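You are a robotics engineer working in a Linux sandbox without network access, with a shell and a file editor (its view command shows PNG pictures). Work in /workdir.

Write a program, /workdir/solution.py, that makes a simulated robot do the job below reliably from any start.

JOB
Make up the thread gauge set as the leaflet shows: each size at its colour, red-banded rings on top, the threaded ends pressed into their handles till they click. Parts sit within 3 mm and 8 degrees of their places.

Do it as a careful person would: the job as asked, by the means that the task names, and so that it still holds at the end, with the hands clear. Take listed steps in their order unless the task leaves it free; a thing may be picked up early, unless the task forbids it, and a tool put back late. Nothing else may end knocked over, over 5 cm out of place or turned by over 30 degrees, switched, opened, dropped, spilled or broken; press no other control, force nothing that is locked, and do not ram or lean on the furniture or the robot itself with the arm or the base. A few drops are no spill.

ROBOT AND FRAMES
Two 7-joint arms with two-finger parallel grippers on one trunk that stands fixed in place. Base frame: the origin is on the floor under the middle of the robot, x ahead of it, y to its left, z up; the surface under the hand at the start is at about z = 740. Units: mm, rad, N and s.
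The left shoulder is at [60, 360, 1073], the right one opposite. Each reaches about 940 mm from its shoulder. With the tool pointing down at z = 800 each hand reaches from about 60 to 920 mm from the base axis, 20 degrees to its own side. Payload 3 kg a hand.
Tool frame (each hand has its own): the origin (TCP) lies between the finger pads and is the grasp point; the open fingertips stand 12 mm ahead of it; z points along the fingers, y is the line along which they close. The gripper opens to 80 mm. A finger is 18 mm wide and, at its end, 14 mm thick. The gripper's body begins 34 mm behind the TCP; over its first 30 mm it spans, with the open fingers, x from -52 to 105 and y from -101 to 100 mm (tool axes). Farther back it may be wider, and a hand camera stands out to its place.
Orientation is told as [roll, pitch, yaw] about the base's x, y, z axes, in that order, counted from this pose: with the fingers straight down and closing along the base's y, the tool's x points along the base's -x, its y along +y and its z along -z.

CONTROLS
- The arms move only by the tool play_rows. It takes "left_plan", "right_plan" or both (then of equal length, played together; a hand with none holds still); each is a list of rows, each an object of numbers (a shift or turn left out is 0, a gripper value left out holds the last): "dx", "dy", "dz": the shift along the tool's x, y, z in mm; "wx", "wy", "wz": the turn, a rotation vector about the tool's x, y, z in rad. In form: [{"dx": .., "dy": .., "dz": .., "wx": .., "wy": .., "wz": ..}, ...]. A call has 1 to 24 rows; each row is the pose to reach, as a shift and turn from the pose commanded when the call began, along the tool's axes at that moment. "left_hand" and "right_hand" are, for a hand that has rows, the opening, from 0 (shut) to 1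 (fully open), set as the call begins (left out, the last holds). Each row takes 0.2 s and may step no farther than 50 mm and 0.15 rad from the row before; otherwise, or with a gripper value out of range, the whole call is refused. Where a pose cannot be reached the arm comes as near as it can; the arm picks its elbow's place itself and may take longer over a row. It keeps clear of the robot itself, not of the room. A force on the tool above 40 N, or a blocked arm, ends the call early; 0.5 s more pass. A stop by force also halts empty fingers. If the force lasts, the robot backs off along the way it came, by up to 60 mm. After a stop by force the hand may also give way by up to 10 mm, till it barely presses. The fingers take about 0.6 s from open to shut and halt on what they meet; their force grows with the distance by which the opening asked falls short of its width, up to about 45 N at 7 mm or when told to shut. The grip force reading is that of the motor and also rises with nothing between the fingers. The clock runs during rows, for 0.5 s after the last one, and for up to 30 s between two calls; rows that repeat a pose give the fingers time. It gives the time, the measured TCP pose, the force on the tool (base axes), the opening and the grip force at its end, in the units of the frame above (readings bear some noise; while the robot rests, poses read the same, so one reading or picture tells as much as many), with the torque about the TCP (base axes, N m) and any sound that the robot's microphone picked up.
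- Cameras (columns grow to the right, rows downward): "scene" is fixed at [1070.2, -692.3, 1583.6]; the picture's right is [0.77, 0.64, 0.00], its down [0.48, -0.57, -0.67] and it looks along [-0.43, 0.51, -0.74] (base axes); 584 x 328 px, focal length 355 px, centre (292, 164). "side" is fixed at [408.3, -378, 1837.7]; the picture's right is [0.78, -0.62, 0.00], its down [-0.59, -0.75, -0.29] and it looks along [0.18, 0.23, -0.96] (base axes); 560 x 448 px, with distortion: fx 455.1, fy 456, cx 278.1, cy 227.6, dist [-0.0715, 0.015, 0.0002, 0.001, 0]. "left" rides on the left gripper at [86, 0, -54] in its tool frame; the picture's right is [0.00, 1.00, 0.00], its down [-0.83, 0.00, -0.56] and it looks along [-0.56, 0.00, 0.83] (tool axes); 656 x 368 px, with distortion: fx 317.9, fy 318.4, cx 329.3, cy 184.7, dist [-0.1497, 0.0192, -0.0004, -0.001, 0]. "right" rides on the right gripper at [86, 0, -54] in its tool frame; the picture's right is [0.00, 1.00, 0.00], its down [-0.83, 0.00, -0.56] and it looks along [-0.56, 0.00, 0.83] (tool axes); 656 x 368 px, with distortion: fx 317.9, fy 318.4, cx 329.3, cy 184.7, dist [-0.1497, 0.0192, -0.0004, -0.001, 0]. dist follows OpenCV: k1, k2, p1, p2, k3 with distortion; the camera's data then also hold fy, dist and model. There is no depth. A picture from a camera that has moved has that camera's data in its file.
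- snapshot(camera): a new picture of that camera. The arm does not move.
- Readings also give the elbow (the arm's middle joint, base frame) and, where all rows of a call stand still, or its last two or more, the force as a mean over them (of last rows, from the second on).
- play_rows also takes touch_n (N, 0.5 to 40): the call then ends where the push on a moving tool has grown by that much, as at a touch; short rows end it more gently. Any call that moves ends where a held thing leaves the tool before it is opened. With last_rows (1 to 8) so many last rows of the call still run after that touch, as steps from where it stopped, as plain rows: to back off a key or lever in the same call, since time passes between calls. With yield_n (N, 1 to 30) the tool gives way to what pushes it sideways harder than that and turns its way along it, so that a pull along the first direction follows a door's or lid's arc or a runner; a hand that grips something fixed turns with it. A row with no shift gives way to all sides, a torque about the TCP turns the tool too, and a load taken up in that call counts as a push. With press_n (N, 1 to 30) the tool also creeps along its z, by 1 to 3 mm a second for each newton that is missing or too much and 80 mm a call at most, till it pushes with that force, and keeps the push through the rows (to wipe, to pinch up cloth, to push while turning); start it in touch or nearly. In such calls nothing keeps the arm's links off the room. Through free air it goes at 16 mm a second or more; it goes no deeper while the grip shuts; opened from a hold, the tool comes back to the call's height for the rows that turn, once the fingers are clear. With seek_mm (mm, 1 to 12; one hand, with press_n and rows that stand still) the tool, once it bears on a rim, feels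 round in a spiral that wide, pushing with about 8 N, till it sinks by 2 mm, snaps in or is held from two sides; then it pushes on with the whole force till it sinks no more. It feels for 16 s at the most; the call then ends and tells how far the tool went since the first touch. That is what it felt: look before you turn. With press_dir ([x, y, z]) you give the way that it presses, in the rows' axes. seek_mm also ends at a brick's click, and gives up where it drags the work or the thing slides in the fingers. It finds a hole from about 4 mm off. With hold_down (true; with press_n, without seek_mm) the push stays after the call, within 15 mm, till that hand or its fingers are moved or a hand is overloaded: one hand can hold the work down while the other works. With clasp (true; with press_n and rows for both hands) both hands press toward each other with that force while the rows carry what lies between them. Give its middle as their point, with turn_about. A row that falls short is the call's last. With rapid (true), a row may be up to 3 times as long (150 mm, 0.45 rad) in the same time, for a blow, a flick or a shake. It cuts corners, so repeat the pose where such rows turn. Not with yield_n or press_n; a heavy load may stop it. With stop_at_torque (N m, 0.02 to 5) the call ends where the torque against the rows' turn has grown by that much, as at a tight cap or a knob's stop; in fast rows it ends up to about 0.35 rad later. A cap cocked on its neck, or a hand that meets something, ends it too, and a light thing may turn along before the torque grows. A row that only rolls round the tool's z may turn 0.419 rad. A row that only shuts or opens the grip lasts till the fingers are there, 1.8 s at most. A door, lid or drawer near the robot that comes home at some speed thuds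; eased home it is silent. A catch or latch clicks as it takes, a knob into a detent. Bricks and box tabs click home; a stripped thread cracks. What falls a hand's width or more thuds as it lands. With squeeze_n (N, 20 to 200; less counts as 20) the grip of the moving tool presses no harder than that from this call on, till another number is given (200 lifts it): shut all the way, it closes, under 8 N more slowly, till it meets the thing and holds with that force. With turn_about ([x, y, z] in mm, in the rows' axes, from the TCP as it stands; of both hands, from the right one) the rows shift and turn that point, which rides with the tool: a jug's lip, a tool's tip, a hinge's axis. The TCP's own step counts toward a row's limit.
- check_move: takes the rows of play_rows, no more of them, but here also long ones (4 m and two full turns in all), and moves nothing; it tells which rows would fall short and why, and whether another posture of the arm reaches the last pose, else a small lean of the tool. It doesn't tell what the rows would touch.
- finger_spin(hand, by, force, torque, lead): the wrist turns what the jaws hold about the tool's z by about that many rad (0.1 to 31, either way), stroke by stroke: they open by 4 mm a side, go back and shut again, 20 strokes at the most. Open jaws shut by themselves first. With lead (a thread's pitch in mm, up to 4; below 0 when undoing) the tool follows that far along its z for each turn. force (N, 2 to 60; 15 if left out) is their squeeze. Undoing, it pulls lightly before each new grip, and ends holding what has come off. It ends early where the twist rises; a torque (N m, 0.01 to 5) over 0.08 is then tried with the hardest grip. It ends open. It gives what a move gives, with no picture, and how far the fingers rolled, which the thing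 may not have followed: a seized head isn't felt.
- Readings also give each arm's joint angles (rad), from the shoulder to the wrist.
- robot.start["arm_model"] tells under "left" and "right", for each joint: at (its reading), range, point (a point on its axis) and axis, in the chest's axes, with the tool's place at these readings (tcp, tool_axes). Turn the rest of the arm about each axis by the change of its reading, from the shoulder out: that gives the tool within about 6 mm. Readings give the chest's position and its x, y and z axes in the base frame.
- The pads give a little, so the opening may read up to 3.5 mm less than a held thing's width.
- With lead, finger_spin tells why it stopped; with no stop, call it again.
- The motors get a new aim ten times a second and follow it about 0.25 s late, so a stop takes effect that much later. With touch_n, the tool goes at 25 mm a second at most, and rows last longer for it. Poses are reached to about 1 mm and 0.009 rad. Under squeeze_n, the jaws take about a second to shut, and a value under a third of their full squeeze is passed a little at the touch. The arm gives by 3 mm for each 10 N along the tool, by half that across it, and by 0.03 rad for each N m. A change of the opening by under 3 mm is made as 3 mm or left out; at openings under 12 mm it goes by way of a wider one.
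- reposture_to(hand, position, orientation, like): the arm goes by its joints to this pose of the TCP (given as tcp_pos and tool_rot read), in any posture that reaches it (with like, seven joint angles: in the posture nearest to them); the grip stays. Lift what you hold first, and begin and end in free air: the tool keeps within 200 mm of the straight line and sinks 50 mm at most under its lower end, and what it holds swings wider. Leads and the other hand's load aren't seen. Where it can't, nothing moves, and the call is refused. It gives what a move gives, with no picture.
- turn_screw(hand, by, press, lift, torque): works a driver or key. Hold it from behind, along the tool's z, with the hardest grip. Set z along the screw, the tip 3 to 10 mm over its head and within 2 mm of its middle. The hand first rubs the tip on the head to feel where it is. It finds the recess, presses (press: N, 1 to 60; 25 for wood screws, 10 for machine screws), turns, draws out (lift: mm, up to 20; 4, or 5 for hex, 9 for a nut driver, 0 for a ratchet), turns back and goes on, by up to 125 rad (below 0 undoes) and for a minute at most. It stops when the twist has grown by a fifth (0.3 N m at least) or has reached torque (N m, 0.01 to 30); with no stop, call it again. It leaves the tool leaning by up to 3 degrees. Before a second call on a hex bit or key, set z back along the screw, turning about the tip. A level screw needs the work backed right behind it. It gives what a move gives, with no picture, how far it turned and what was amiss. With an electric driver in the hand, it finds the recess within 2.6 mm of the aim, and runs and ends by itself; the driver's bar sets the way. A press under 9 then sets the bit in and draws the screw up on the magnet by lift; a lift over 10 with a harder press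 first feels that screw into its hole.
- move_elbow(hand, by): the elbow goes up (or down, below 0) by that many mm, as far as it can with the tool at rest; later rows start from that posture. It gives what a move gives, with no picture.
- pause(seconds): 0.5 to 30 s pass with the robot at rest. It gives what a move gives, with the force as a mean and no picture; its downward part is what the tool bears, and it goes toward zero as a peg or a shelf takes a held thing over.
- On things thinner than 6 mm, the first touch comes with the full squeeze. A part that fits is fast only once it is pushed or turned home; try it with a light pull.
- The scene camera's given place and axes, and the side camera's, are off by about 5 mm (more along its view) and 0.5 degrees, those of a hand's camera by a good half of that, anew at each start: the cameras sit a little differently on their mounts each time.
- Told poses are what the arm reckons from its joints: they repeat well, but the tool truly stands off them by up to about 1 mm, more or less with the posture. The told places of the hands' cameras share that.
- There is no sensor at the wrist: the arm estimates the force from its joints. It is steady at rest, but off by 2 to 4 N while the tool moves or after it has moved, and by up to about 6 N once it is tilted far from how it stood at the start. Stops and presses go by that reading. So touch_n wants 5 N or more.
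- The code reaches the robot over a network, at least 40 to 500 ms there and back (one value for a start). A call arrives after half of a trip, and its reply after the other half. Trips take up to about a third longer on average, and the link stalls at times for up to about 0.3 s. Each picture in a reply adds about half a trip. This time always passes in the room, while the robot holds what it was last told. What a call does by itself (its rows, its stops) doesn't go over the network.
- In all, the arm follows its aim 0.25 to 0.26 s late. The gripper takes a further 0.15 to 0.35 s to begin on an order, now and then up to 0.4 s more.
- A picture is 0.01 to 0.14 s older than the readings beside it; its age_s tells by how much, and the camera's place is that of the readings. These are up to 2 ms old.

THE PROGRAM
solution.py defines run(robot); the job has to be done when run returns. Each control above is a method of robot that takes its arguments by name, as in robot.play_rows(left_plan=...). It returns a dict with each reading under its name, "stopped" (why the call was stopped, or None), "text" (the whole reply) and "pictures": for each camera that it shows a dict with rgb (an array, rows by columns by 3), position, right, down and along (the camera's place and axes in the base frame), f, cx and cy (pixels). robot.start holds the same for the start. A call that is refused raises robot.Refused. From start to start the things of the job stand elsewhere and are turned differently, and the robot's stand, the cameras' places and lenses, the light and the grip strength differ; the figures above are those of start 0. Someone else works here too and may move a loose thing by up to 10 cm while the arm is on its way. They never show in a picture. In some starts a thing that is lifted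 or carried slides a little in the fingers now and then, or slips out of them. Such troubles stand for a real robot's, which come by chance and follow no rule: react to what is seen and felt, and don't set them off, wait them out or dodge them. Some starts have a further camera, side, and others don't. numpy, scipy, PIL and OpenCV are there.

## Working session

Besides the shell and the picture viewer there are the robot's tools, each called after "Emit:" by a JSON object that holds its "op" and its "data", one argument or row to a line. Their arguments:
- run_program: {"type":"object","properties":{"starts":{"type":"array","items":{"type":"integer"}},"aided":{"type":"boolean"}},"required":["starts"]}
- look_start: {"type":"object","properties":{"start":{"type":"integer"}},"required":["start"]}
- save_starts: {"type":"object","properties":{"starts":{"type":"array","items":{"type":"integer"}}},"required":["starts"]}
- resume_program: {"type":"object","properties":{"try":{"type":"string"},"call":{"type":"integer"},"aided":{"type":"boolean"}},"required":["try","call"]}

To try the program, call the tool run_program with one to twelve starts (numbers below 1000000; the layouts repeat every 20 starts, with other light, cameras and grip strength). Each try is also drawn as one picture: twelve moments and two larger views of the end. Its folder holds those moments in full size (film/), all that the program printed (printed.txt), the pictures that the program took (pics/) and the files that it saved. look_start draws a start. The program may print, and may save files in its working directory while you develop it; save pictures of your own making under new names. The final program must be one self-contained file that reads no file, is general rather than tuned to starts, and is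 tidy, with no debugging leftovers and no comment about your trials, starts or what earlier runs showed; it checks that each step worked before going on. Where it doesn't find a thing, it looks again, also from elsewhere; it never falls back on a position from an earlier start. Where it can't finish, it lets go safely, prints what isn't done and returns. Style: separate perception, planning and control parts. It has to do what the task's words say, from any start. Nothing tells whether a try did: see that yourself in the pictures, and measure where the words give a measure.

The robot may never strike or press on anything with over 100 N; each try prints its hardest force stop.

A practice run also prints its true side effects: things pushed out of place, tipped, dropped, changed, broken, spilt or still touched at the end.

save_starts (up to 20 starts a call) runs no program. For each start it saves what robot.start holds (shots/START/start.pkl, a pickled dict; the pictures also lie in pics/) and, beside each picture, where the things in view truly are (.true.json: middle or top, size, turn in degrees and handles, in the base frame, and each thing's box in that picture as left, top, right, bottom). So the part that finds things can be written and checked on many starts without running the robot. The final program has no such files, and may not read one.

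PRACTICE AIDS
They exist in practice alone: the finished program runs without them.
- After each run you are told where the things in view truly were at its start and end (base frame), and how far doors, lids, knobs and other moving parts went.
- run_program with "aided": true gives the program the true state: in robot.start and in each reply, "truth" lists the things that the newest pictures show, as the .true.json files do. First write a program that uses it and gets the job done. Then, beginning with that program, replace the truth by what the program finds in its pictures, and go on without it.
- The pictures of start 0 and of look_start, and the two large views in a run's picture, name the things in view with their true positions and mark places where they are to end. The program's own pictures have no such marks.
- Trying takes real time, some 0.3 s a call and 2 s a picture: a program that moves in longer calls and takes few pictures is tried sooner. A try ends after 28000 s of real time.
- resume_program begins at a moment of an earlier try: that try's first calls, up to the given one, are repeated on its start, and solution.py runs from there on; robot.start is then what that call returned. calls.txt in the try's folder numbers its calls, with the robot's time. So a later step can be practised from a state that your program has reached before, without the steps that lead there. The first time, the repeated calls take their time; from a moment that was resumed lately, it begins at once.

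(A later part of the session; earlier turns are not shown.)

```bash
cd /workdir && cat src/19_colour.py src/20_view.py src/24_fit.py src/25_gleam.py
```

```text
# ======================================================================================
# Perception: colours
# ======================================================================================

# For each colour: its hue in degrees, how narrow it is, and the strengths at which it begins and is certain.
HUES = {YELLOW: (84, 2.5, 0.17, 0.36), GREEN: (168, 0.6, 0.05, 0.16), BLUE: (-113, 1.0, 0.17, 0.36),
        PURPLE: (-48, 1.0, 0.03, 0.12), RED: (35, 2.0, 0.10, 0.26), ORANGE: (58, 0.6, 0.42, 0.68)}


def tint(rgb, colour):
    """How much white-balanced pixels have of a colour: below 0 none of it, above 1 certainly that."""
    red, green, blue = np.moveaxis(np.log(rgb + np.float32(10)), -1, 0)
    if colour == DARK:
        return (np.log(100) - (red + green + blue) / 3) / 0.6
    a, b = 0.7071 * (red - green), 0.4082 * (red + green - 2 * blue)
    if colour == STEEL:
        return (0.17 - np.hypot(a, b)) / 0.11
    hue, narrow, begins, certain = HUES[colour]
    cos, sin = np.cos(np.radians(hue)), np.sin(np.radians(hue))
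    return (a * cos + b * sin - narrow * np.abs(b * cos - a * sin) - begins) / (certain - begins)
# ======================================================================================
# Perception: pictures
# ======================================================================================

def told_camera(picture):
    left, _, right = np.linalg.svd(np.c_[picture["right"], picture["down"], picture["along"]])
    return Pose(np.array(picture["position"], float), left @ right)


class View:
    """A hand camera's picture, freed of distortion and of its colour cast."""

    SIZE = (820, 480)

    def __init__(self, picture, arm):
        self.arm, self.tool = arm, arm.pose
        frames = finger_frames(arm.pose, arm.gap)
        self.fingers = [Body(FINGER, pose) for pose in frames.values()]
        self.pads = [Body(pad_face(side), pose) for side, pose in frames.items()]
        self.focal, self.centre = picture["f"], np.array(self.SIZE) / 2
        lens = np.array([[picture["f"], 0, picture["cx"] - 0.5], [0, picture.get("fy", picture["f"]), picture["cy"] - 0.5], [0, 0, 1]])
        self.lens = np.array([[self.focal, 0, self.centre[0]], [0, self.focal, self.centre[1]], [0, 0, 1]])
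        maps = cv2.initUndistortRectifyMap(lens, np.array(picture.get("dist", np.zeros(5)), float), None,
                                           self.lens, self.SIZE, cv2.CV_32FC1)
        self.rgb = cv2.remap(cv2.GaussianBlur(picture["rgb"], (0, 0), 0.6), *maps, cv2.INTER_CUBIC,
                             borderMode=cv2.BORDER_REPLICATE)
        self.valid = cv2.remap(np.ones(picture["rgb"].shape[:2], np.uint8), *maps, cv2.INTER_NEAREST)
        self.valid = cv2.erode(self.valid, np.ones((7, 7)), borderValue=0)
        self.cached_layers = self.cached_sheen = None
        self.place(arm.mount)

    def place(self, mount):
        self.camera = self.tool * mount
        self.eye = self.camera.pos

    def project(self, points):
        seen = self.camera.local(points)
        return self.focal * seen[..., :2] / np.maximum(seen[..., 2:], 1.0) + self.centre

    def rays(self, pixels):
        pixels = np.asarray(pixels, float)
        flat = np.concatenate([(pixels - self.centre) / self.focal, np.ones_like(pixels[..., :1])], -1)
        return unit(flat @ self.camera.rot.T)

    def shows(self, points):
        x, y = np.clip(self.project(points), 0, np.array(self.SIZE) - 1).astype(int).T
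        return self.valid[y, x].T > 0

    def colours(self, pixels):
        found = cv2.remap(self.rgb, pixels.astype(np.float32), None, cv2.INTER_LINEAR)
        return found * self.arm.balance

    def layers(self):
        """For each pixel its share in the parts' colours, and lastly whether it shows the room at all."""
        if self.cached_layers is None:
            room = self.valid.copy()
            for finger in self.fingers:
                for piece in finger.pieces:
                    hull = cv2.convexHull(self.project(finger.pose.world(piece.vertices())).astype(np.int32))
                    cv2.fillConvexPoly(room, hull, 0)
            rgb = self.rgb * self.arm.balance
            shares = [np.clip(tint(rgb, colour), 0, 1) * room for colour in range(STEEL + 1)]
            self.cached_layers = (255 * np.dstack(shares + [room])).astype(np.uint8)
        return self.cached_layers

    def sheen(self):
        """For each pixel how grey it is, how light it is, and its grain: the strength and doubled angle of its edge."""
        if self.cached_sheen is None:
            rgb = self.rgb * self.arm.balance
            logs = np.log(rgb + 10)
            light = logs.mean(-1)
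            steel = np.clip(0.65 * tint(rgb, STEEL) + 0.4, 0, 1) * np.clip((light - 3.9) / 0.4, 0, 1)
            vivid = cv2.GaussianBlur(3 * logs - 2 * light[..., None], (0, 0), 0.7)
            grain = ((cv2.Sobel(vivid, -1, 1, 0) + 1j * cv2.Sobel(vivid, -1, 0, 1)) ** 2).mean(-1) / 64
            grain /= np.abs(grain) + 0.05 * np.sqrt(np.abs(grain)) + 1e-4
            grain = cv2.GaussianBlur(np.dstack([grain.real, grain.imag]).astype(np.float32), (0, 0), 0.8)
            self.cached_sheen = (255 * np.clip(np.dstack([steel, (light - 3.3) / 2.3, grain / 2 + 0.5]), 0, 1)).astype(np.uint8)
        return self.cached_sheen

    def plan(self, image, origin, across, down, size):
        """One of the view's images as it falls on a plane, with a pixel for each step across and down."""
        warp = self.lens @ self.camera.rot.T @ np.c_[across, down, origin - self.eye]
        return cv2.warpPerspective(image, warp, size, flags=cv2.INTER_LINEAR | cv2.WARP_INVERSE_MAP)

    def finger_colour(self):
        """The colour of the fingers' grey stems, as the camera renders it."""
        spots = np.mgrid[4:14:1.0, -18:-13:1.0, 9:10].reshape(3, -1).T
        points = np.concatenate([pad.pose.world(spots * [1, 1, np.sign(pad.pieces[0].low)]) for pad in self.pads])
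        return np.median(cv2.remap(self.rgb, self.project(points)[None].astype(np.float32), None, cv2.INTER_LINEAR)[0], 0)
# ======================================================================================
# Perception: fitting a body's edges to pictures
# ======================================================================================

class Outline:
    """The edges of a body that a view shows past some screens, and where the picture has them."""

    def __init__(self, body, view, screens, reach):
        self.view = view
        self.trace(body, screens)
        if len(self.points):
            self.search(reach)

    def trace(self, body, screens):
        view = self.view
        eye = body.pose.local(view.eye)
        pixel = np.linalg.norm(eye) / view.focal
        spacing = max(2.0, 3.5 * pixel)
        points, tangents = map(np.concatenate, zip(*(p.edges(eye, spacing) for p in body.pieces if p.colour != DULL)))
        points, tangents = body.pose.world(points), tangents @ body.pose.rot.T
        inside = view.shows(points)
        points, tangents = points[inside], tangents[inside]
        far = np.linalg.norm(points - view.eye, axis=1)
        aside = np.cross(tangents, unit(points - view.eye))
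        keep = np.linalg.norm(aside, axis=1) > 0.3
        aside = unit(aside)
        (depth_a, a), (depth_b, b) = (body.cast(view.eye, unit(points + s * aside - view.eye)) for s in (-0.2, 0.2))
        keep &= (a != b) & (np.minimum(a, b) < DULL) & (np.minimum(depth_a, depth_b) > far - 2)
        for screen in screens:
            for s in (-2 * pixel, 2 * pixel):
                keep[keep] = screen.cast(view.eye, unit((points + s * aside - view.eye)[keep]))[0] > far[keep] - 1
        self.points, tangents, outward = points[keep], tangents[keep], (aside * np.sign(b - a)[:, None])[keep]
        self.inner, self.outer = np.minimum(a, b)[keep], np.maximum(a, b)[keep]
        self.pixels = view.project(self.points)
        normals = unit((view.project(self.points + 0.1 * tangents) - self.pixels)[:, ::-1] * [1, -1])
        self.normals = normals * np.sign(((view.project(self.points + 0.1 * outward) - self.pixels) * normals).sum(1))[:, None]

    def search(self, reach):
        """Looks along each normal for the sharpest step from the inner colour to the outer one."""
        steps = np.arange(-reach - 2, reach + 2.01, 0.5)
        rgb = self.view.colours(self.pixels[:, None] + steps[None, :, None] * self.normals[:, None])
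        self.shades = np.zeros((2, *rgb.shape[:2]))
        for shade, colours in zip(self.shades, (self.inner, self.outer)):
            for colour in set(colours[colours < DULL]):
                shade[colours == colour] = tint(rgb[colours == colour], colour)
        inner, outer = np.clip(self.shades, -0.7, 3)
        before, after = slice(None, -8), slice(8, None)
        change = (inner[:, before] - inner[:, after]) + (outer[:, after] - outer[:, before])
        gate = np.clip(change / 0.6, 0, 1) * np.clip(inner[:, before] + 0.6, 0, 1)
        slope = np.linalg.norm(rgb[:, 5:-3] - rgb[:, 3:-5], axis=2)
        steps = steps[4:-4]
        merit = np.sqrt(slope) * (gate + 0.03) / (1 + (steps / (1.5 * reach)) ** 2)
        best, row = np.clip(merit.argmax(1), 1, len(steps) - 2), np.arange(len(rgb))
        a, b, c = merit[row, best - 1], merit[row, best], merit[row, best + 1]
        self.misses = steps[best] + 0.25 * np.clip((a - c) / np.minimum(a - 2 * b + c, -1e-6), -2, 2)
        self.trust = gate[row, best] * np.clip(slope[row, best] / 12, 0, 1) * (b >= a) * (b >= c)

    def rates(self):
        """How far each edge point moves along its normal for each mm that it is shifted."""
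        seen = self.view.camera.local(self.points)
        rates = np.c_[self.normals, -(self.normals * seen[:, :2]).sum(1) / seen[:, 2]]
        return (rates * self.view.focal / seen[:, 2:]) @ self.view.camera.rot.T

    def weights(self, reach):
        return self.trust / (1 + (self.misses / (0.3 * reach)) ** 2)


def outlines(body, views, screens, reach):
    found = (Outline(body, view, [*view.fingers, *screens], reach) for view in views)
    return [outline for outline in found if len(outline.points)]


def twist_rates(rates, levers):
    return np.c_[rates, np.cross(levers, rates)]


def offset(pose, guess):
    """The shift and turn from guess to pose, in base axes."""
    return np.r_[pose.pos - guess.pos, rotvec_of(pose.rot @ guess.rot.T)]


def stiffness(shifts, turns, axes=np.eye(3)):
    """How firmly a guess holds, from how far it may be off along and about these axes."""
    scaled = np.kron(np.eye(2), axes) / np.r_[shifts, turns]
    return scaled @ scaled.T


def align(body, views, held, reaches=(6, 4, 2.5, 1.5, 1.5), screens=()):
    """The pose, near the body's own, at which its edges fit the views best."""
    pose = body.pose
    for reach in reaches:
        normal, right = held.copy(), -held @ offset(pose, body.pose)
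        for outline in outlines(Body(body.pieces, pose), views, screens, reach):
            rates = twist_rates(outline.rates(), outline.points - pose.pos)
            weighted = rates.T * outline.weights(reach) / (0.7 * reach) ** 2
            normal, right = normal + weighted @ rates, right + weighted @ outline.misses
        step = np.linalg.solve(normal, right)
        pose = Pose(pose.pos + step[:3], turn(step[3:]) @ pose.rot)
    return pose


def agreement(body, views, screens=()):
    """From 0 to 1, how well the views bear out the body's edges, colour by colour."""
    found = outlines(body, views, screens, 2.0)
    if not found:
        return 0.0
    colours = np.concatenate([outline.inner for outline in found])
    met = np.concatenate([outline.trust / (1 + (outline.misses / 1.3) ** 4) for outline in found])
    groups = [met[colours == colour] for colour in set(colours)]
    return np.average([group.mean() for group in groups], weights=[len(group) ** 0.5 for group in groups])


def pad_shift(views):
    """The shift of the views' camera, along its own axes, at which the fingers' black pads stand out best."""
    view = views[0]
    dark = np.mean([np.clip(tint(one.rgb, DARK), 0, 1) for one in views], 0, np.float32)
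    shifts = np.transpose(combinations(np.arange(-7, 7.1, 0.7), np.arange(-7, 7.1, 0.7), np.arange(-14, 14.1, 1.4)))
    contrast = 0
    for pad in view.pads:
        rim, along = pad.pieces[0].rim(1.5)
        for side in (-1, 1):
            spots = np.c_[rim + side * 0.8 * along[:, ::-1] * [-1, 1], np.full(len(rim), pad.pieces[0].high)]
            pixels = view.project(pad.pose.world(spots) - (shifts @ view.camera.rot.T)[:, None]).astype(np.float32)
            contrast = contrast + side * cv2.remap(dark, pixels, None, cv2.INTER_LINEAR).sum(1)
    return shifts[contrast.argmax()]


def calibrate(fixture, views):
    """Finds how the views' camera sits on its hand, from the fingers and a level fixture, and the fixture's pose."""
    pose, told = fixture.pose, views[0].arm.mount
    mount = Pose(told.world(pad_shift(views)), told.rot)
    held = 1 / np.array([50, 50, 1.0, 0.1, 4, 4, 4, 0.005, 0.005, 0.005]) ** 2
    for reach in (9, 7, 5, 3, 2, 2):
        strayed = told.inverse() * mount
        normal, right = np.diag(held), -held * np.r_[0, 0, pose.pos[2], 0, strayed.pos, rotvec_of(strayed.rot)]
        for view in views:
            view.place(mount)
        pads = [Outline(pad, view, (), min(reach, 4)) for view in views for pad in view.pads]
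        for outline in pads + outlines(Body(fixture.pieces, pose), views, (), reach):
            rates, camera = outline.rates(), outline.view.camera
            rates = np.c_[twist_rates(rates, outline.points - pose.pos)[:, [0, 1, 2, 5]] * (outline not in pads),
                          -twist_rates(rates @ camera.rot, camera.local(outline.points))]
            weighted = rates.T * outline.weights(reach) / 2.0 ** 2
            normal, right = normal + weighted @ rates, right + weighted @ outline.misses
        step = np.linalg.solve(normal, right)
        pose, mount = Pose(pose.pos + step[:3], turn_z(step[3]) @ pose.rot), mount * Pose(step[4:7], turn(step[7:]))
    for view in views:
        view.place(mount)
    return pose, mount
# ======================================================================================
# Perception: fitting a threaded end, whose flanks mirror what lies around it
# ======================================================================================

def standardised(values, noise):
    values = values - values.mean(-1, keepdims=True)
    return values / np.sqrt((values ** 2).sum(-1, keepdims=True) + noise ** 2 * values.shape[-1])


def grain_of(mask):
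    """The strength and doubled angle of a mask's edges, as complex numbers."""
    down, right = np.gradient(cv2.GaussianBlur(mask.astype(np.float32), (0, 0), 0.6))
    slope = (right + 1j * down).ravel()
    return slope ** 2 / (np.abs(slope) + 1e-6)


class Likeness:
    """What a view should show of an end at about a pose.

    The steel is grey where it mirrors the ceiling, and lighter on the shank and the cap's rim than on the thread.
    Each zone is compared with the picture's greyness and lightness, and each edge with its grain.
    """

    STEP, BAND, SHADE = 1.2, 4.5, 2.5
    # Zones: thread and polished steel, each mirroring the ceiling or the floor; the cap; the shade around.
    GREY = np.array([0.01, -0.01, 0.57, -0.18, -0.16, -0.34])
    LIGHT = np.array([-0.11, -0.29, 0.22, -0.25, -0.05, 0.11])
    COLOUR = 0.14
    # Edges: the flanks, the tips, the thread's bounds, the cap, the thread's ridges.
    GRAIN = np.array([0.42, 1.14, 0.2, -0.08, 0.14])

    def __init__(self, end, pose, view, screens):
        self.view, self.colour = view, cv2.extractChannel(view.layers(), end.index)
        pixel = np.linalg.norm(pose.pos - view.eye) / view.focal
        corners = view.project(pose.world(np.concatenate([piece.vertices() for piece in end.pieces])))
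        low, high = corners.min(0) - self.BAND / pixel, corners.max(0) + self.BAND / pixel
        step = max(self.STEP / pixel, 1.0, (high - low).max() / 70)
        pixels = np.dstack(np.meshgrid(*map(np.arange, low, high, [step] * 2)))
        self.grid, rays = pixels.shape[:2], view.rays(pixels.reshape(-1, 2))
        depth, colours = end.body(pose).cast(view.eye, rays)
        inside = np.isfinite(depth)
        away, nearest = ndimage.distance_transform_edt(~inside.reshape(self.grid), return_indices=True)
        away, depth = away.ravel() * step * pixel, depth.reshape(self.grid)[tuple(nearest)].ravel()
        points = view.eye + rays * depth[:, None]
        zones, edges = self.divide(end, pose, rays, pose.local(points), inside, colours == end.index)
        keep = (away < self.BAND) & view.shows(points)
        for screen in [*view.fingers, *screens]:
            keep[keep] = screen.cast(view.eye, rays[keep])[0] > depth[keep] - 1
        self.shown = (keep & inside).sum() / inside.sum()
        keep[0] |= not keep.any()
        self.points = pose.local(points[keep])
        self.zones = standardised(np.r_[zones, [~inside & (away < self.SHADE)]][:, keep], 0.14).T.astype(np.float32)
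        self.edges = (edges[:, keep].T / (np.abs(edges[:, keep]).sum(1) + 0.01 * keep.sum())).astype(np.complex64)

    def divide(self, end, pose, rays, points, inside, cap):
        """Each sample's share in the zones of the end itself, and the grain that each edge gives it."""
        half = end.length / 2
        levels = np.array([-half, SHANK_LENGTH - half, half - 2, half])
        on_face = np.abs(points[:, 2:] - levels).min(1) < 0.05
        normals = np.where(on_face[:, None], UP, unit(points * [1, 1, 0])) @ pose.rot.T
        skyward = np.clip((rays[:, 2] - 2 * (rays * normals).sum(1) * normals[:, 2] + 0.25) / 0.7, 0, 1)
        thread = inside & ~on_face & (points[:, 2] > levels[1]) & (points[:, 2] < levels[2])
        polished = inside & ~thread & ~cap
        zones = [thread * skyward, thread * (1 - skyward), polished * skyward, polished * (1 - skyward), cap]
        along = (unit(np.diff(self.view.project(pose.world([-UP, UP])), axis=0)[0]) @ [1, 1j]) ** 2
        rim, bounds, disc = (grain_of(mask.reshape(self.grid)) for mask in (inside, thread, cap))
        sideways = 0.5 - 0.5 * np.real(rim * np.conj(along)) / (np.abs(rim) + 1e-9)
        return np.array(zones), np.array([rim * sideways, rim * (1 - sideways), bounds * (np.abs(rim) < 0.05), disc, 0.3 * thread * along])

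    def rate(self, poses):
        """How well the end explains the view at each of these poses."""
        pixels = self.view.project(poses.pos[:, None] + self.points @ poses.rot.transpose(0, 2, 1)).astype(np.float32)
        steel, light, real, imaginary = cv2.split(cv2.remap(self.view.sheen(), pixels, None, cv2.INTER_LINEAR) / np.float32(255))
        colour = cv2.remap(self.colour, pixels, None, cv2.INTER_LINEAR) / np.float32(255)
        grain = 2 * real - 1 - 1j * (2 * imaginary - 1)
        return (standardised(steel, 0.1) @ self.zones @ self.GREY + standardised(light, 0.03) @ self.zones @ self.LIGHT
                + standardised(colour, 0.08) @ self.zones[:, 4] * self.COLOUR + np.real(grain @ self.edges) @ self.GRAIN)


def align_end(end, guess, views, held, screens=(), rounds=9):
    """The pose, near a guess that holds this firmly, at which an end explains the views best, and how well."""
    firmness, directions = np.linalg.eigh(held + 1e4 * np.outer(*[np.r_[0, 0, 0, guess.rot[:, 2]]] * 2))
    freedoms = 0.4 * (directions / np.sqrt(firmness)).T
    freedoms = freedoms[np.linalg.norm(freedoms * [1, 1, 1, 15, 15, 15], axis=1) > 0.45]
    trials = np.transpose(combinations(*[[0.0, -1, 1]] * len(freedoms)))
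    trials = trials[np.abs(trials).sum(1) <= 2]
    trials = np.r_[trials, 2 * trials[np.abs(trials).sum(1) == 1]]
    pose, best, scale = guess, np.zeros(len(freedoms)), 1.0
    for done in range(rounds):
        if done % 3 == 0:
            likenesses = [Likeness(end, pose, view, screens) for view in views]
            shares = np.array([one.shown ** 2 * (200 / np.linalg.norm(one.view.eye - pose.pos)) ** 2 for one in likenesses])
        amounts = best + scale * trials
        shifts, turns = np.split(amounts @ freedoms, 2, axis=1)
        poses = Pose(guess.pos + shifts, turn(turns) @ guess.rot)
        scores = sum(share * one.rate(poses) for share, one in zip(shares, likenesses)) / max(shares.sum(), 0.05)
        scores = scores - 0.002 * (amounts ** 2).sum(1)
        pick = scores.argmax()
        pose, best, scale = poses[pick], amounts[pick], scale * (0.8 if pick else 0.5)
        if scores[pick] < 0.15 * min(done, 3):
            break
    return pose, scores[pick]
```

```bash
cd /workdir && cat src/26_search.py src/28_scene.py
```

```text
# ======================================================================================
# Perception: searching for the parts
# ======================================================================================

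class Overhead:
    """The colours that some views show on level planes within a window."""

    CELL = 2.0

    def __init__(self, views, centre, half):
        self.views = views
        self.corner = np.asarray(centre, float)[:2] - half
        self.shape = tuple((2 * np.asarray(half) / self.CELL).astype(int))
        self.cells = np.moveaxis(np.indices(self.shape), 0, -1) * self.CELL + self.corner
        self.levels = {}

    def at(self, z):
        """One map for each colour, on the plane at about this height."""
        z = 4 * round(z / 4)
        if z not in self.levels:
            total = np.zeros((*self.shape, STEEL + 2), np.float32)
            for view in self.views:
                layers = view.plan(view.layers(), np.r_[self.corner, z], [0, self.CELL, 0], [self.CELL, 0, 0], self.shape[::-1])
                away = np.dstack([self.cells - view.eye[:2], np.full(self.shape, z - view.eye[2])]).astype(np.float32)
                ahead = away @ view.camera.rot[:, 2] > 0
                total += layers * (ahead * (4e4 / (away ** 2).sum(2)) ** 2)[..., None]
            self.levels[z] = cv2.split(total[..., :-1] / (total[..., -1:] + 1e-3))
        return self.levels[z]

    def stencils(self, pieces, rot):
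        """For each colour of a body seen from above: a kernel that weighs it against its surroundings."""
        corners = sorted(((piece.vertices() @ rot.T, piece.colour) for piece in pieces), key=lambda item: item[0][:, 2].max())
        radii = (np.max([np.abs(points[:, :2]).max(0) for points, _ in corners], 0) / self.CELL).astype(int) + 4
        colours = np.full(8 * radii + 4, ANY, np.uint8)
        for points, colour in corners:
            spots = (4 * (points[:, :2] / self.CELL + radii) + 1.5)[:, ::-1]
            cv2.fillConvexPoly(colours, cv2.convexHull(spots.round().astype(np.int32)), int(colour))
        kernels = {}
        for colour in np.unique(colours[colours <= STEEL]):
            inside = (colours == colour).astype(np.uint8)
            around = cv2.dilate(inside, cv2.getStructuringElement(cv2.MORPH_ELLIPSE, (21, 21))) - inside
            kernel = (inside / inside.sum() - around / around.sum()) * inside.sum() ** 0.3
            kernels[colour] = cv2.resize(kernel.astype(np.float32), None, fx=0.25, fy=0.25, interpolation=cv2.INTER_AREA)
        full = sum(np.maximum(kernel, 0).sum() for kernel in kernels.values())
        return {colour: kernel / full for colour, kernel in kernels.items()}

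    def floors(self, stand, leaflet):
        """The heights of the table, the mat and the stand, each with the cells where a thing may be seen on it."""
        local = np.abs((self.cells - stand.pos[:2]) @ stand.rot[:2, :2])
        beyond_mat, beyond_stand = (local - MAT_HALF).max(2), (local - STAND_HALF).max(2)
        table = beyond_mat > -10
        if leaflet:
            behind, aside, _ = np.moveaxis((self.cells - leaflet.pose.pos[:2]) @ leaflet.pose.rot[:2], -1, 0)
            table &= (behind < 5) | (np.abs(aside) > LEAFLET_WIDTH / 2 + behind)
        return {TABLE_Z: table, MAT_Z: (beyond_mat < 20) & (beyond_stand > -10), STAND_Z: beyond_stand < 10}

    def matches(self, pieces, rots, floors, count, middle=0.0, top=0.0):
        """The likeliest poses of a body at these turns; its middle, and what shows of it, are so high over its floor."""
        best, which = np.full(self.shape, -1, np.float32), np.zeros(self.shape, int)
        options = []
        for rot in rots:
            kernels = self.stencils(pieces, rot)
            for floor, cells in floors.items():
                maps = self.at(floor + top)
                score = cells * sum(cv2.filter2D(maps[colour], -1, kernel) for colour, kernel in kernels.items())
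                which[score > best] = len(options)
                best = np.maximum(best, score)
                options.append((floor + middle, rot))
        peaks = np.argwhere((best == ndimage.maximum_filter(best, 9)) & (best > 0.12))
        peaks = sorted(map(tuple, peaks), key=lambda peak: -best[peak])[:count]
        return [(best[peak], Pose(np.r_[self.cells[peak], options[which[peak]][0]], options[which[peak]][1])) for peak in peaks]


def find_stand(views):
    """The stand's pose, as told by its colour patches, or None."""
    pieces = [piece for piece in stand_pieces() if piece.colour <= PURPLE]
    found = Overhead(views, (560, 0), np.array([400, 500])).matches(pieces, turn_z(np.radians(np.arange(-48, 49, 3))), {0: True}, 1, top=STAND_Z)
    if not found or found[0][0] < 0.4:
        return None
    pose = align(Body(stand_pieces(), found[0][1]), views, stiffness((20, 20, 1), (1e-3, 1e-3, 0.1)), (8, 6, 4, 3))
    return Pose(pose.pos, levelled(pose))


def find_leaflet(views, stand):
    """The leaflet, as told by its pale lower edge behind the mat, or None."""
    margin = [slab((0, 14), (-LEAFLET_WIDTH / 2, LEAFLET_WIDTH / 2), 0, 0.02, STEEL)]
    overhead = Overhead(views, stand.world((230, 0, 0)), np.array([150, 380]))
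    found = overhead.matches(margin, stand.rot @ turn_z(np.radians(np.arange(-26, 27, 2))), {TABLE_Z + 2: True}, 1)
    if not found:
        return None
    return leaflet_body(align(Body(margin, found[0][1]), views, stiffness((8, 8, 0.5), (1e-3, 1e-3, 0.05)), (6, 4, 3, 2)))


def find_cloths(overhead):
    """A low mound for each large orange patch."""
    mask = (overhead.at(MAT_Z)[ORANGE] > 0.3).astype(np.uint8)
    mounds = []
    for contour in cv2.findContours(cv2.morphologyEx(mask, cv2.MORPH_OPEN, np.ones((3, 3))), cv2.RETR_EXTERNAL, cv2.CHAIN_APPROX_SIMPLE)[0]:
        if cv2.contourArea(contour) * overhead.CELL ** 2 > 4000:
            hull = cv2.approxPolyDP(cv2.convexHull(contour, clockwise=True), 1, True)[:, 0, ::-1] * overhead.CELL + overhead.corner
            middle = (hull.max(0) + hull.min(0)) / 2
            tiers = [Prism((hull - middle) * share, 0, top, DULL) for share, top in ((0.93, 18), (0.87, 30), (0.78, 45))]
            mounds.append(Body(tiers, Pose(np.r_[middle, TABLE_Z], np.eye(3))))
    return mounds


def lying_rot(azimuth, slope=0.0):
    """A part with its top toward this azimuth, raised by slope, and a handle's flat turned down."""
    azimuth, slope = np.asarray(azimuth, float), np.asarray(slope, float)
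    return frame(heading(azimuth) * np.cos(slope)[..., None] + np.sin(slope)[..., None] * UP, UP)


def is_upright(pose):
    return pose.rot[2, 2] > 0.7


def mat_edge(stand, point):
    """How far a point lies beyond the mat's nearest edge, and the way out over that edge."""
    local = stand.local(point)[:2]
    beyond = np.abs(local) - MAT_HALF
    axis = beyond.argmax()
    return beyond[axis], stand.rot[:, axis] * np.sign(local[axis])


def support_heights(stand, point):
    """The heights of what a thing with its middle above this point may rest on."""
    local = stand.local(point)[:2]
    to_block = np.abs(local - np.array(HANDLE_BLOCKS + END_BLOCKS)).max(1).min()
    beyond_stand, beyond_mat = (np.abs(local) - STAND_HALF).max(), mat_edge(stand, point)[0]
    options = {STAND_Z: beyond_stand < 2, BLOCK_FLOOR_Z: to_block < 4, BLOCK_Z: to_block < 14,
               MAT_Z: beyond_stand > 0 and beyond_mat < 6 and to_block > 4, TABLE_Z: beyond_mat > -6}
    return [height for height, possible in options.items() if possible]


def levelled(pose):
    """The orientation nearest to the pose's in which a part stands or lies level."""
    if is_upright(pose):
        return turn(swing(pose.rot[:, 2], UP)) @ pose.rot
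    return lying_rot(np.arctan2(pose.rot[1, 2], pose.rot[0, 2]))


def leaning(pose):
    """The angle by which a part's axis is off standing or lying level."""
    return np.arccos(min(abs(levelled(pose)[:, 2] @ pose.rot[:, 2]), 1))


def lying_stiffness(rot):
    return stiffness((0.4, 5, 5), (0.3, 0.02, 0.05), rot)


def resting_guesses(part, stand, pose):
    """The ways in which a part seen at about this pose may rest there, each with how firmly it holds."""
    def at(height, rot):
        return Pose(np.r_[pose.pos[:2], height], rot)

    beyond, outward = mat_edge(stand, pose.pos)
    floors, rot = support_heights(stand, pose.pos), levelled(pose)
    radius, half, step = part.width / 2, part.length / 2, MAT_Z - TABLE_Z
    if not is_upright(pose):
        guesses = [(at(floor + radius, rot), lying_stiffness(rot)) for floor in floors]
        if -6 < beyond < half * abs(rot[:, 2] @ outward) + 8:
            sloping = rot @ turn([0, -0.3 * np.sign(rot[:, 2] @ outward), 0])
            guesses.append((at(MAT_Z + radius - 4, sloping), stiffness((5, 5, 5), (0.3, 0.15, 0.3), rot)))
        return guesses
    lean = 0.02 if part.is_ring else 0.05
    guesses = [(at(floor + half, rot), stiffness((5, 5, 0.4), (lean, lean, 0.3))) for floor in floors]
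    if part.is_ring and -5 < beyond < radius + 10:
        tilt = 0.3
        for _ in range(5):
            tilt = np.arctan2(step, np.clip(beyond - 2 * half * np.sin(tilt) + radius * np.cos(tilt), step, 1.9 * radius))
        middle = at(TABLE_Z + radius * np.sin(tilt) + half * np.cos(tilt), turn(tilt * np.cross(UP, outward)))
        guesses.append((middle.shifted(-half * np.sin(tilt) * outward), stiffness((5, 5, 1.5), (0.06, 0.06, 0.3))))
    return guesses


def propped_guesses(part, pose):
    """The ways in which a ring or a lying part, seen at about this pose, may be propped up on something."""
    if is_upright(pose) and not part.is_ring:
        return []
    rot, held = levelled(pose), stiffness((6, 6, 6), (0.2, 0.2, 0.2))
    hinges = heading(np.arange(6) * np.pi / 3) if part.is_ring else np.outer([-1, 1], rot[:, 1])
    rise = 0.15 * max(part.width, part.length) * (leaning(pose) < 0.1)
    return [(Pose(pose.pos + rise * UP, turn(0.3 * hinge) @ rot), held) for hinge in hinges]


# The scores, of edges for rings and handles and of likeness for ends, below which a fit counts as chance.
LEAST_SCORE = {"go ring": 0.4, "no-go ring": 0.4, "handle": 0.32, "end": 0.55}


@dataclass
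class Sighting:
    """A pose of a part, the views that it was fitted to, and by how much its score passes the least that counts."""

    part: Part
    pose: Pose
    views: list
    merit: float


def best_views(views, point, count=4):
    """The nearest views that show a point past the fingers."""
    def shows(view):
        ray = unit(point - view.eye)[None]
        return view.shows(point[None])[0] and all(np.isinf(finger.cast(view.eye, ray)[0][0]) for finger in view.fingers)
    return sorted(filter(shows, views), key=lambda view: np.linalg.norm(view.eye - point))[:count]


def sight(part, guess, held, views, screens, reaches=(6, 4, 2.5, 1.5)):
    """Fits a part to the views, beginning at a guess, and rates the fit."""
    if part.kind == "end":
        pose, score = align_end(part, guess, views[:3], held, screens)
    else:
        pose = align(part.body(guess), views, held, reaches, screens)
        strain = offset(pose, guess) @ held @ offset(pose, guess)
        score = agreement(part.body(pose), views, screens) - 0.01 * max(strain - 6, 0)
    return Sighting(part, pose, views, score - LEAST_SCORE[part.kind])


def rough_poses(part, overhead, floors):
    """Where in the overhead's window a part may be, as told by its colour."""
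    spins = np.radians([0, 15, 30, 45] if part.kind == "handle" else [0])
    found = overhead.matches(part.pieces, turn_z(spins), floors, 4 if part.is_ring else 2, part.length / 2, part.length)
    if part.kind == "handle":
        found += overhead.matches(part.pieces, lying_rot(np.radians(np.arange(0, 360, 15))), floors, 2, part.width / 2, part.width / 2)
    return [pose for _, pose in found]


def rough_lying_ends(ends, overhead, floors, others):
    """Where in the overhead's window these ends may lie, clear of some other bodies, whichever way round."""
    rots, fits, places = lying_rot(np.radians(np.arange(0, 180, 15))), [], []
    for end in ends:
        radius = end.width / 2
        for _, spot in overhead.matches([column(0.8 * end.width, -20, 20, STEEL)], rots, floors, 1500 // end.size, radius, radius):
            if all(body.clearance(spot.pos + [[0, 0, -radius], [0, 0, 0]]).min() > 2 for body in others):
                views = best_views(overhead.views, spot.pos, 1)
                fits += [align_end(end, guess, views, lying_stiffness(guess.rot), rounds=3) for guess in both_ways(spot)]
    for pose, _ in sorted(fits, key=lambda fit: -fit[1]):
        if all(np.linalg.norm(pose.pos - place.pos) > 6 for place in places):
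            places.append(pose)
    return places[:4 + len(ends)]


def both_ways(pose):
    return [pose, Pose(pose.pos, turn_z(np.pi) @ pose.rot)]


def share_out(found):
    """Gives each part one of its sightings, so that no two parts get the same place."""
    found = sorted((one for one in found if one.merit > 0), key=lambda one: -one.merit)
    parts, places, table = list(dict.fromkeys(one.part for one in found)), [], {}
    for one in found:
        near = [i for i, place in enumerate(places) if np.linalg.norm((place - one.pose.pos)[:2]) < 14]
        if not near:
            places.append(one.pose.pos)
        table.setdefault((parts.index(one.part), near[0] if near else len(places) - 1), one)
    scores = np.zeros((len(parts), len(places)))
    for cell, one in table.items():
        scores[cell] = one.merit + 0.4
    return [table[cell] for cell in zip(*linear_sum_assignment(scores, maximize=True)) if cell in table]
def respun(part, rot, like):
    """The same attitude of a part, spun about its axis as near to another orientation as its symmetry allows."""
    spin = np.arctan2(rot[:, 1] @ like[:, 0], rot[:, 0] @ like[:, 0])
    return rot @ turn_z(spin - wrap(spin, np.pi / 3) if part.kind == "handle" else spin)


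def held_as(part, grasp, view):
    """The tool's pose in the frame of the upright part that it holds, which may have slid, as its camera sees that.

    An end's distance from the camera shows too poorly for more than a slide along its axis to be told.
    """
    guess, closing = view.tool * grasp.inverse(), view.tool.rot[:, 1]
    sideways, play = np.cross(closing, UP), 0.3 if part.kind == "end" else 2.5
    held = stiffness((play, 0.3, 2.5), (0.01, 0.025 * play, 0.01), np.c_[sideways, closing, UP])
    shifts = [0 * UP, -5 * UP, -11 * UP] + ([] if part.kind == "end" else [-5 * sideways, 5 * sideways])
    fits = [sight(part, guess.shifted(shift), held, [view], (), (10, 7, 4, 2.5, 1.5)) for shift in shifts]
    best = max(fits, key=lambda one: one.merit - 0.012 * np.linalg.norm(one.pose.pos - guess.pos))
    return best.pose.inverse() * view.tool if best.merit > -0.1 else grasp


class Scene:
    """What is known of the table: the stand, the parts, and what else is in the way."""

    WINDOW = np.array([320, 660])
    CLEAR_MERIT = 0.25

    def __init__(self):
        self.stand, self.leaflet, self.cloths = None, None, []
        self.parts = [Part(kind, index) for kind in KINDS for index in range(len(SIZES))]
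        self.marked = stand_pieces() + mat_pieces()

    def part(self, kind, index):
        return self.parts[KINDS.index(kind) * len(SIZES) + index]

    def below(self, part):
        """The part that this one is to sit on, if any."""
        kind = {"no-go ring": "go ring", "end": "handle"}.get(part.kind)
        return kind and self.part(kind, part.index)

    def fixture(self):
        return Body(self.marked, self.stand)

    def seat_of(self, part):
        """The pose in which the hand is to leave a part: a handle's flats along the row, an end not yet pressed home."""
        handle = self.part("handle", part.index)
        if part.kind == "end" and handle.placed:
            top = handle.pose.world(handle.length / 2 * UP)
            return Pose(np.r_[top[:2], self.stand.world(part.seat())[2] + UNPRESSED], self.stand.rot)
        return self.stand * Pose(part.seat(), turn_z(np.pi / 2))

    def is_seated(self, part):
        """Whether a part's pose is that of its seat; an end need not be pressed home."""
        off = self.stand.local(part.pose.pos) - part.seat()
        seat = self.seat_of(part).rot
        askew = part.kind == "handle" and not part.squared and respun(part, part.pose.rot, seat)[:, 0] @ seat[:, 0] < np.cos(0.1)
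        proud = 3.2 + UNPRESSED * (part.kind == "end")
        return np.linalg.norm(off[:2]) < 3.2 and -3.2 < off[2] < proud and tilt_of(part.pose) < np.radians(7) and not askew

    def loose_parts(self):
        return [part for part in self.parts if not part.placed]

    def neighbours(self, part, reach):
        """The loose parts within reach of one, nearest first."""
        apart = {other: np.linalg.norm(other.pose.pos - part.pose.pos) for other in self.loose_parts() if other.pose}
        return sorted((other for other in apart if other is not part and apart[other] < reach), key=apart.get)

    def bodies(self, without=None):
        """Everything known but the fixture."""
        parts = [part.body() for part in self.parts if part.pose and part is not without]
        return parts + self.cloths + ([self.leaflet] if self.leaflet else [])

    def screens(self, views, point, without):
        """The bodies that may hide from the views what is around a point."""
        rays = np.concatenate([np.linspace(point, view.eye, 24) for view in views] or [point[None]])
        solid = [piece for piece in self.marked if piece.colour == DULL and piece.clearance(self.stand.local(rays)).min() < 45]
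        near = [body for body in self.bodies(without) if body.clearance(rays).min() < 45]
        return near + ([Body(solid, self.stand)] if solid else [])

    # ---- the stand

    def move_stand(self, pose):
        """Takes over a new pose of the stand, which the parts that are in place follow."""
        for part in self.parts:
            if part.placed:
                part.put(pose * (self.stand.inverse() * part.pose))
        self.stand = pose

    def refit_stand(self, views, screens=()):
        """Corrects the stand's pose by the marks that the views show. False if they don't bear it out."""
        screens = [*screens, *(part.body() for part in self.parts if part.pose)]
        guess = Body(self.marked, Pose(self.stand.pos * [1, 1, 0], self.stand.rot))
        pose = align(guess, views, stiffness((1.5, 1.5, 0.6), (1e-4, 1e-4, 0.004)), (6, 4, 2.5, 1.5), screens)
        if agreement(Body(self.marked, pose), views, screens) < 0.4:
            return False
        self.move_stand(Pose(pose.pos, levelled(pose)))
        return True

    # ---- the parts

    def is_over_seat(self, part, pose):
        return is_upright(pose) and np.linalg.norm((self.stand.local(pose.pos) - part.seat())[:2]) < 10

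    def guesses(self, part, pose):
        """The ways in which a part seen at about this pose may rest, each with how firmly it holds."""
        if not self.is_over_seat(part, pose):
            return resting_guesses(part, self.stand, pose)
        seat, held = self.stand.world(part.seat()), stiffness((1.2, 1.2, 1.5), (0.03, 0.03, 0.2))
        return [(Pose(seat + lift * UP, levelled(pose)), held) for lift in (0, UNPRESSED)[:1 + (part.kind == "end")]]

    def oddness(self, part, pose):
        """A penalty for a pose that leans, that reaches into the mat, or that what is under the seat may feign."""
        corners = np.abs(self.stand.local(pose.world(np.concatenate([piece.vertices() for piece in part.pieces]))))
        sunk = np.minimum((MAT_HALF - corners[:, :2]).min(1), MAT_Z - corners[:, 2]).max()
        feigned = (0.04 if part.kind == "handle" else 0.22) * self.is_over_seat(part, pose)
        return (0.015 if part.is_ring else 0.04) * (leaning(pose) > 0.06) + 0.04 * max(sunk - 2.5, 0) + feigned

    def best_sighting(self, part, poses, views, screens=(), thorough=True):
        """The best fit of a part near any of some poses; if thorough, also where it is propped up."""
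        def best(guesses, handicap=0.0):
            found = [sight(part, guess, held, views, screens) for guess, held in guesses]
            found = [replace(one, merit=one.merit - self.oddness(part, one.pose) - handicap) for one in found]
            return max(found, key=lambda one: one.merit, default=Sighting(part, poses[0], [], -1.0))

        views = best_views(views, poses[0].pos)
        screens = [*screens, *self.screens(views, poses[0].pos, part)]
        found = [best([guess for pose in poses for guess in self.guesses(part, pose)] if views else [])]
        pose, merit = found[0].pose, found[0].merit
        if part.kind == "handle" and is_upright(pose) and merit > -0.2:
            held = stiffness((1, 1, 0.4), (0.01, 0.01, 0.3))
            found.append(best([(Pose(pose.pos, pose.rot @ turn_z(spin)), held) for spin in (-0.35, 0.35)]))
        if thorough and views and merit < self.CLEAR_MERIT:
            kept = [(poses[0], stiffness((3, 3, 3), (0.1, 0.1, 0.2)))] if leaning(poses[0]) > 0.1 else []
            found.append(best(kept + propped_guesses(part, pose), 0.1))
        return max(found, key=lambda one: one.merit)

    def refit(self, part, view, screens=(), thorough=True):
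        """Corrects a part's pose by a new view, and by the earlier ones if they still hold. False if it isn't there."""
        found = self.best_sighting(part, [part.pose], [view], screens, thorough)
        if found.merit <= 0:
            return False
        if part.views:
            joint = self.best_sighting(part, [part.pose, found.pose], [view, *part.views], screens, thorough)
            check = sight(part, joint.pose, stiffness([1.2] * 3, [0.02] * 3), [view], self.screens([view], joint.pose.pos, part))
            if joint.merit > 0 and check.merit > found.merit - 0.1:
                found = joint
        part.put(Pose(found.pose.pos, respun(part, found.pose.rot, part.pose.rot)), found.views)
        return True

    def review(self, part, view):
        """Corrects the poses of the stand, of a part and of its neighbours. False if the part isn't there."""
        self.refit_stand([view])
        for other in self.neighbours(part, 90):
            self.refit(other, view, thorough=False)
        return self.refit(part, view)

    def take_for_other_size(self, end, share):
        """Swaps an end with the loose one whose size is this share of its own. False if there is none."""
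        other = min((part for part in self.parts if part.kind == "end"), key=lambda part: abs(part.size - share * end.size))
        if other is end or other.placed or abs(other.size - share * end.size) > 1.5:
            return False
        pose, end.last_seen = end.pose, other.last_seen
        other.put(pose)
        end.forget()
        return True

    def doubt(self, sighting):
        """A penalty for a sighting in a single view, far from the mat, or where a closer look has shown nothing."""
        place = sighting.pose.pos
        refuted = sum(np.linalg.norm(other - place) < 12 for other in sighting.part.false_places)
        return 0.06 * (len(sighting.views) < 2) + max(mat_edge(self.stand, place)[0] - 80, 0) / 1500 + 0.08 * refuted

    def search(self, views, parts, centre, half):
        """Looks for these parts in a window; those that aren't found there have no pose afterwards."""
        def sightings(part, places):
            found = [self.best_sighting(part, poses, views, thorough=False) for poses in places]
            if places and max(one.merit for one in found) < self.CLEAR_MERIT:
                found += [self.best_sighting(part, poses, views) for poses in places[:3]]
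            found = [one for one in found if all(body.clearance(one.pose.pos) > 0 for body in known)]
            return [replace(one, merit=one.merit - self.doubt(one)) for one in found]

        overhead = Overhead(views, centre, half)
        floors, found = overhead.floors(self.stand, self.leaflet), []
        for part in parts:
            part.forget()
        known = self.bodies()
        for part in parts:
            found += sightings(part, [[pose] for pose in [*rough_poses(part, overhead, floors), self.seat_of(part)]])
        ends = [part for part in parts if part.kind == "end"]
        known += [one.part.body(one.pose) for one in share_out(found) if one.part not in ends]
        places = [both_ways(pose) for pose in rough_lying_ends(ends, overhead, floors, known)]
        found += [one for end in ends for one in sightings(end, places)]
        for one in share_out(found):
            one.part.put(one.pose, one.views)
        return overhead

    def survey(self, views):
        """Finds all that isn't in its place yet."""
        self.leaflet = find_leaflet(views, self.stand) or self.leaflet
        self.cloths = find_cloths(self.search(views, self.loose_parts(), self.stand.pos, self.WINDOW))
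```

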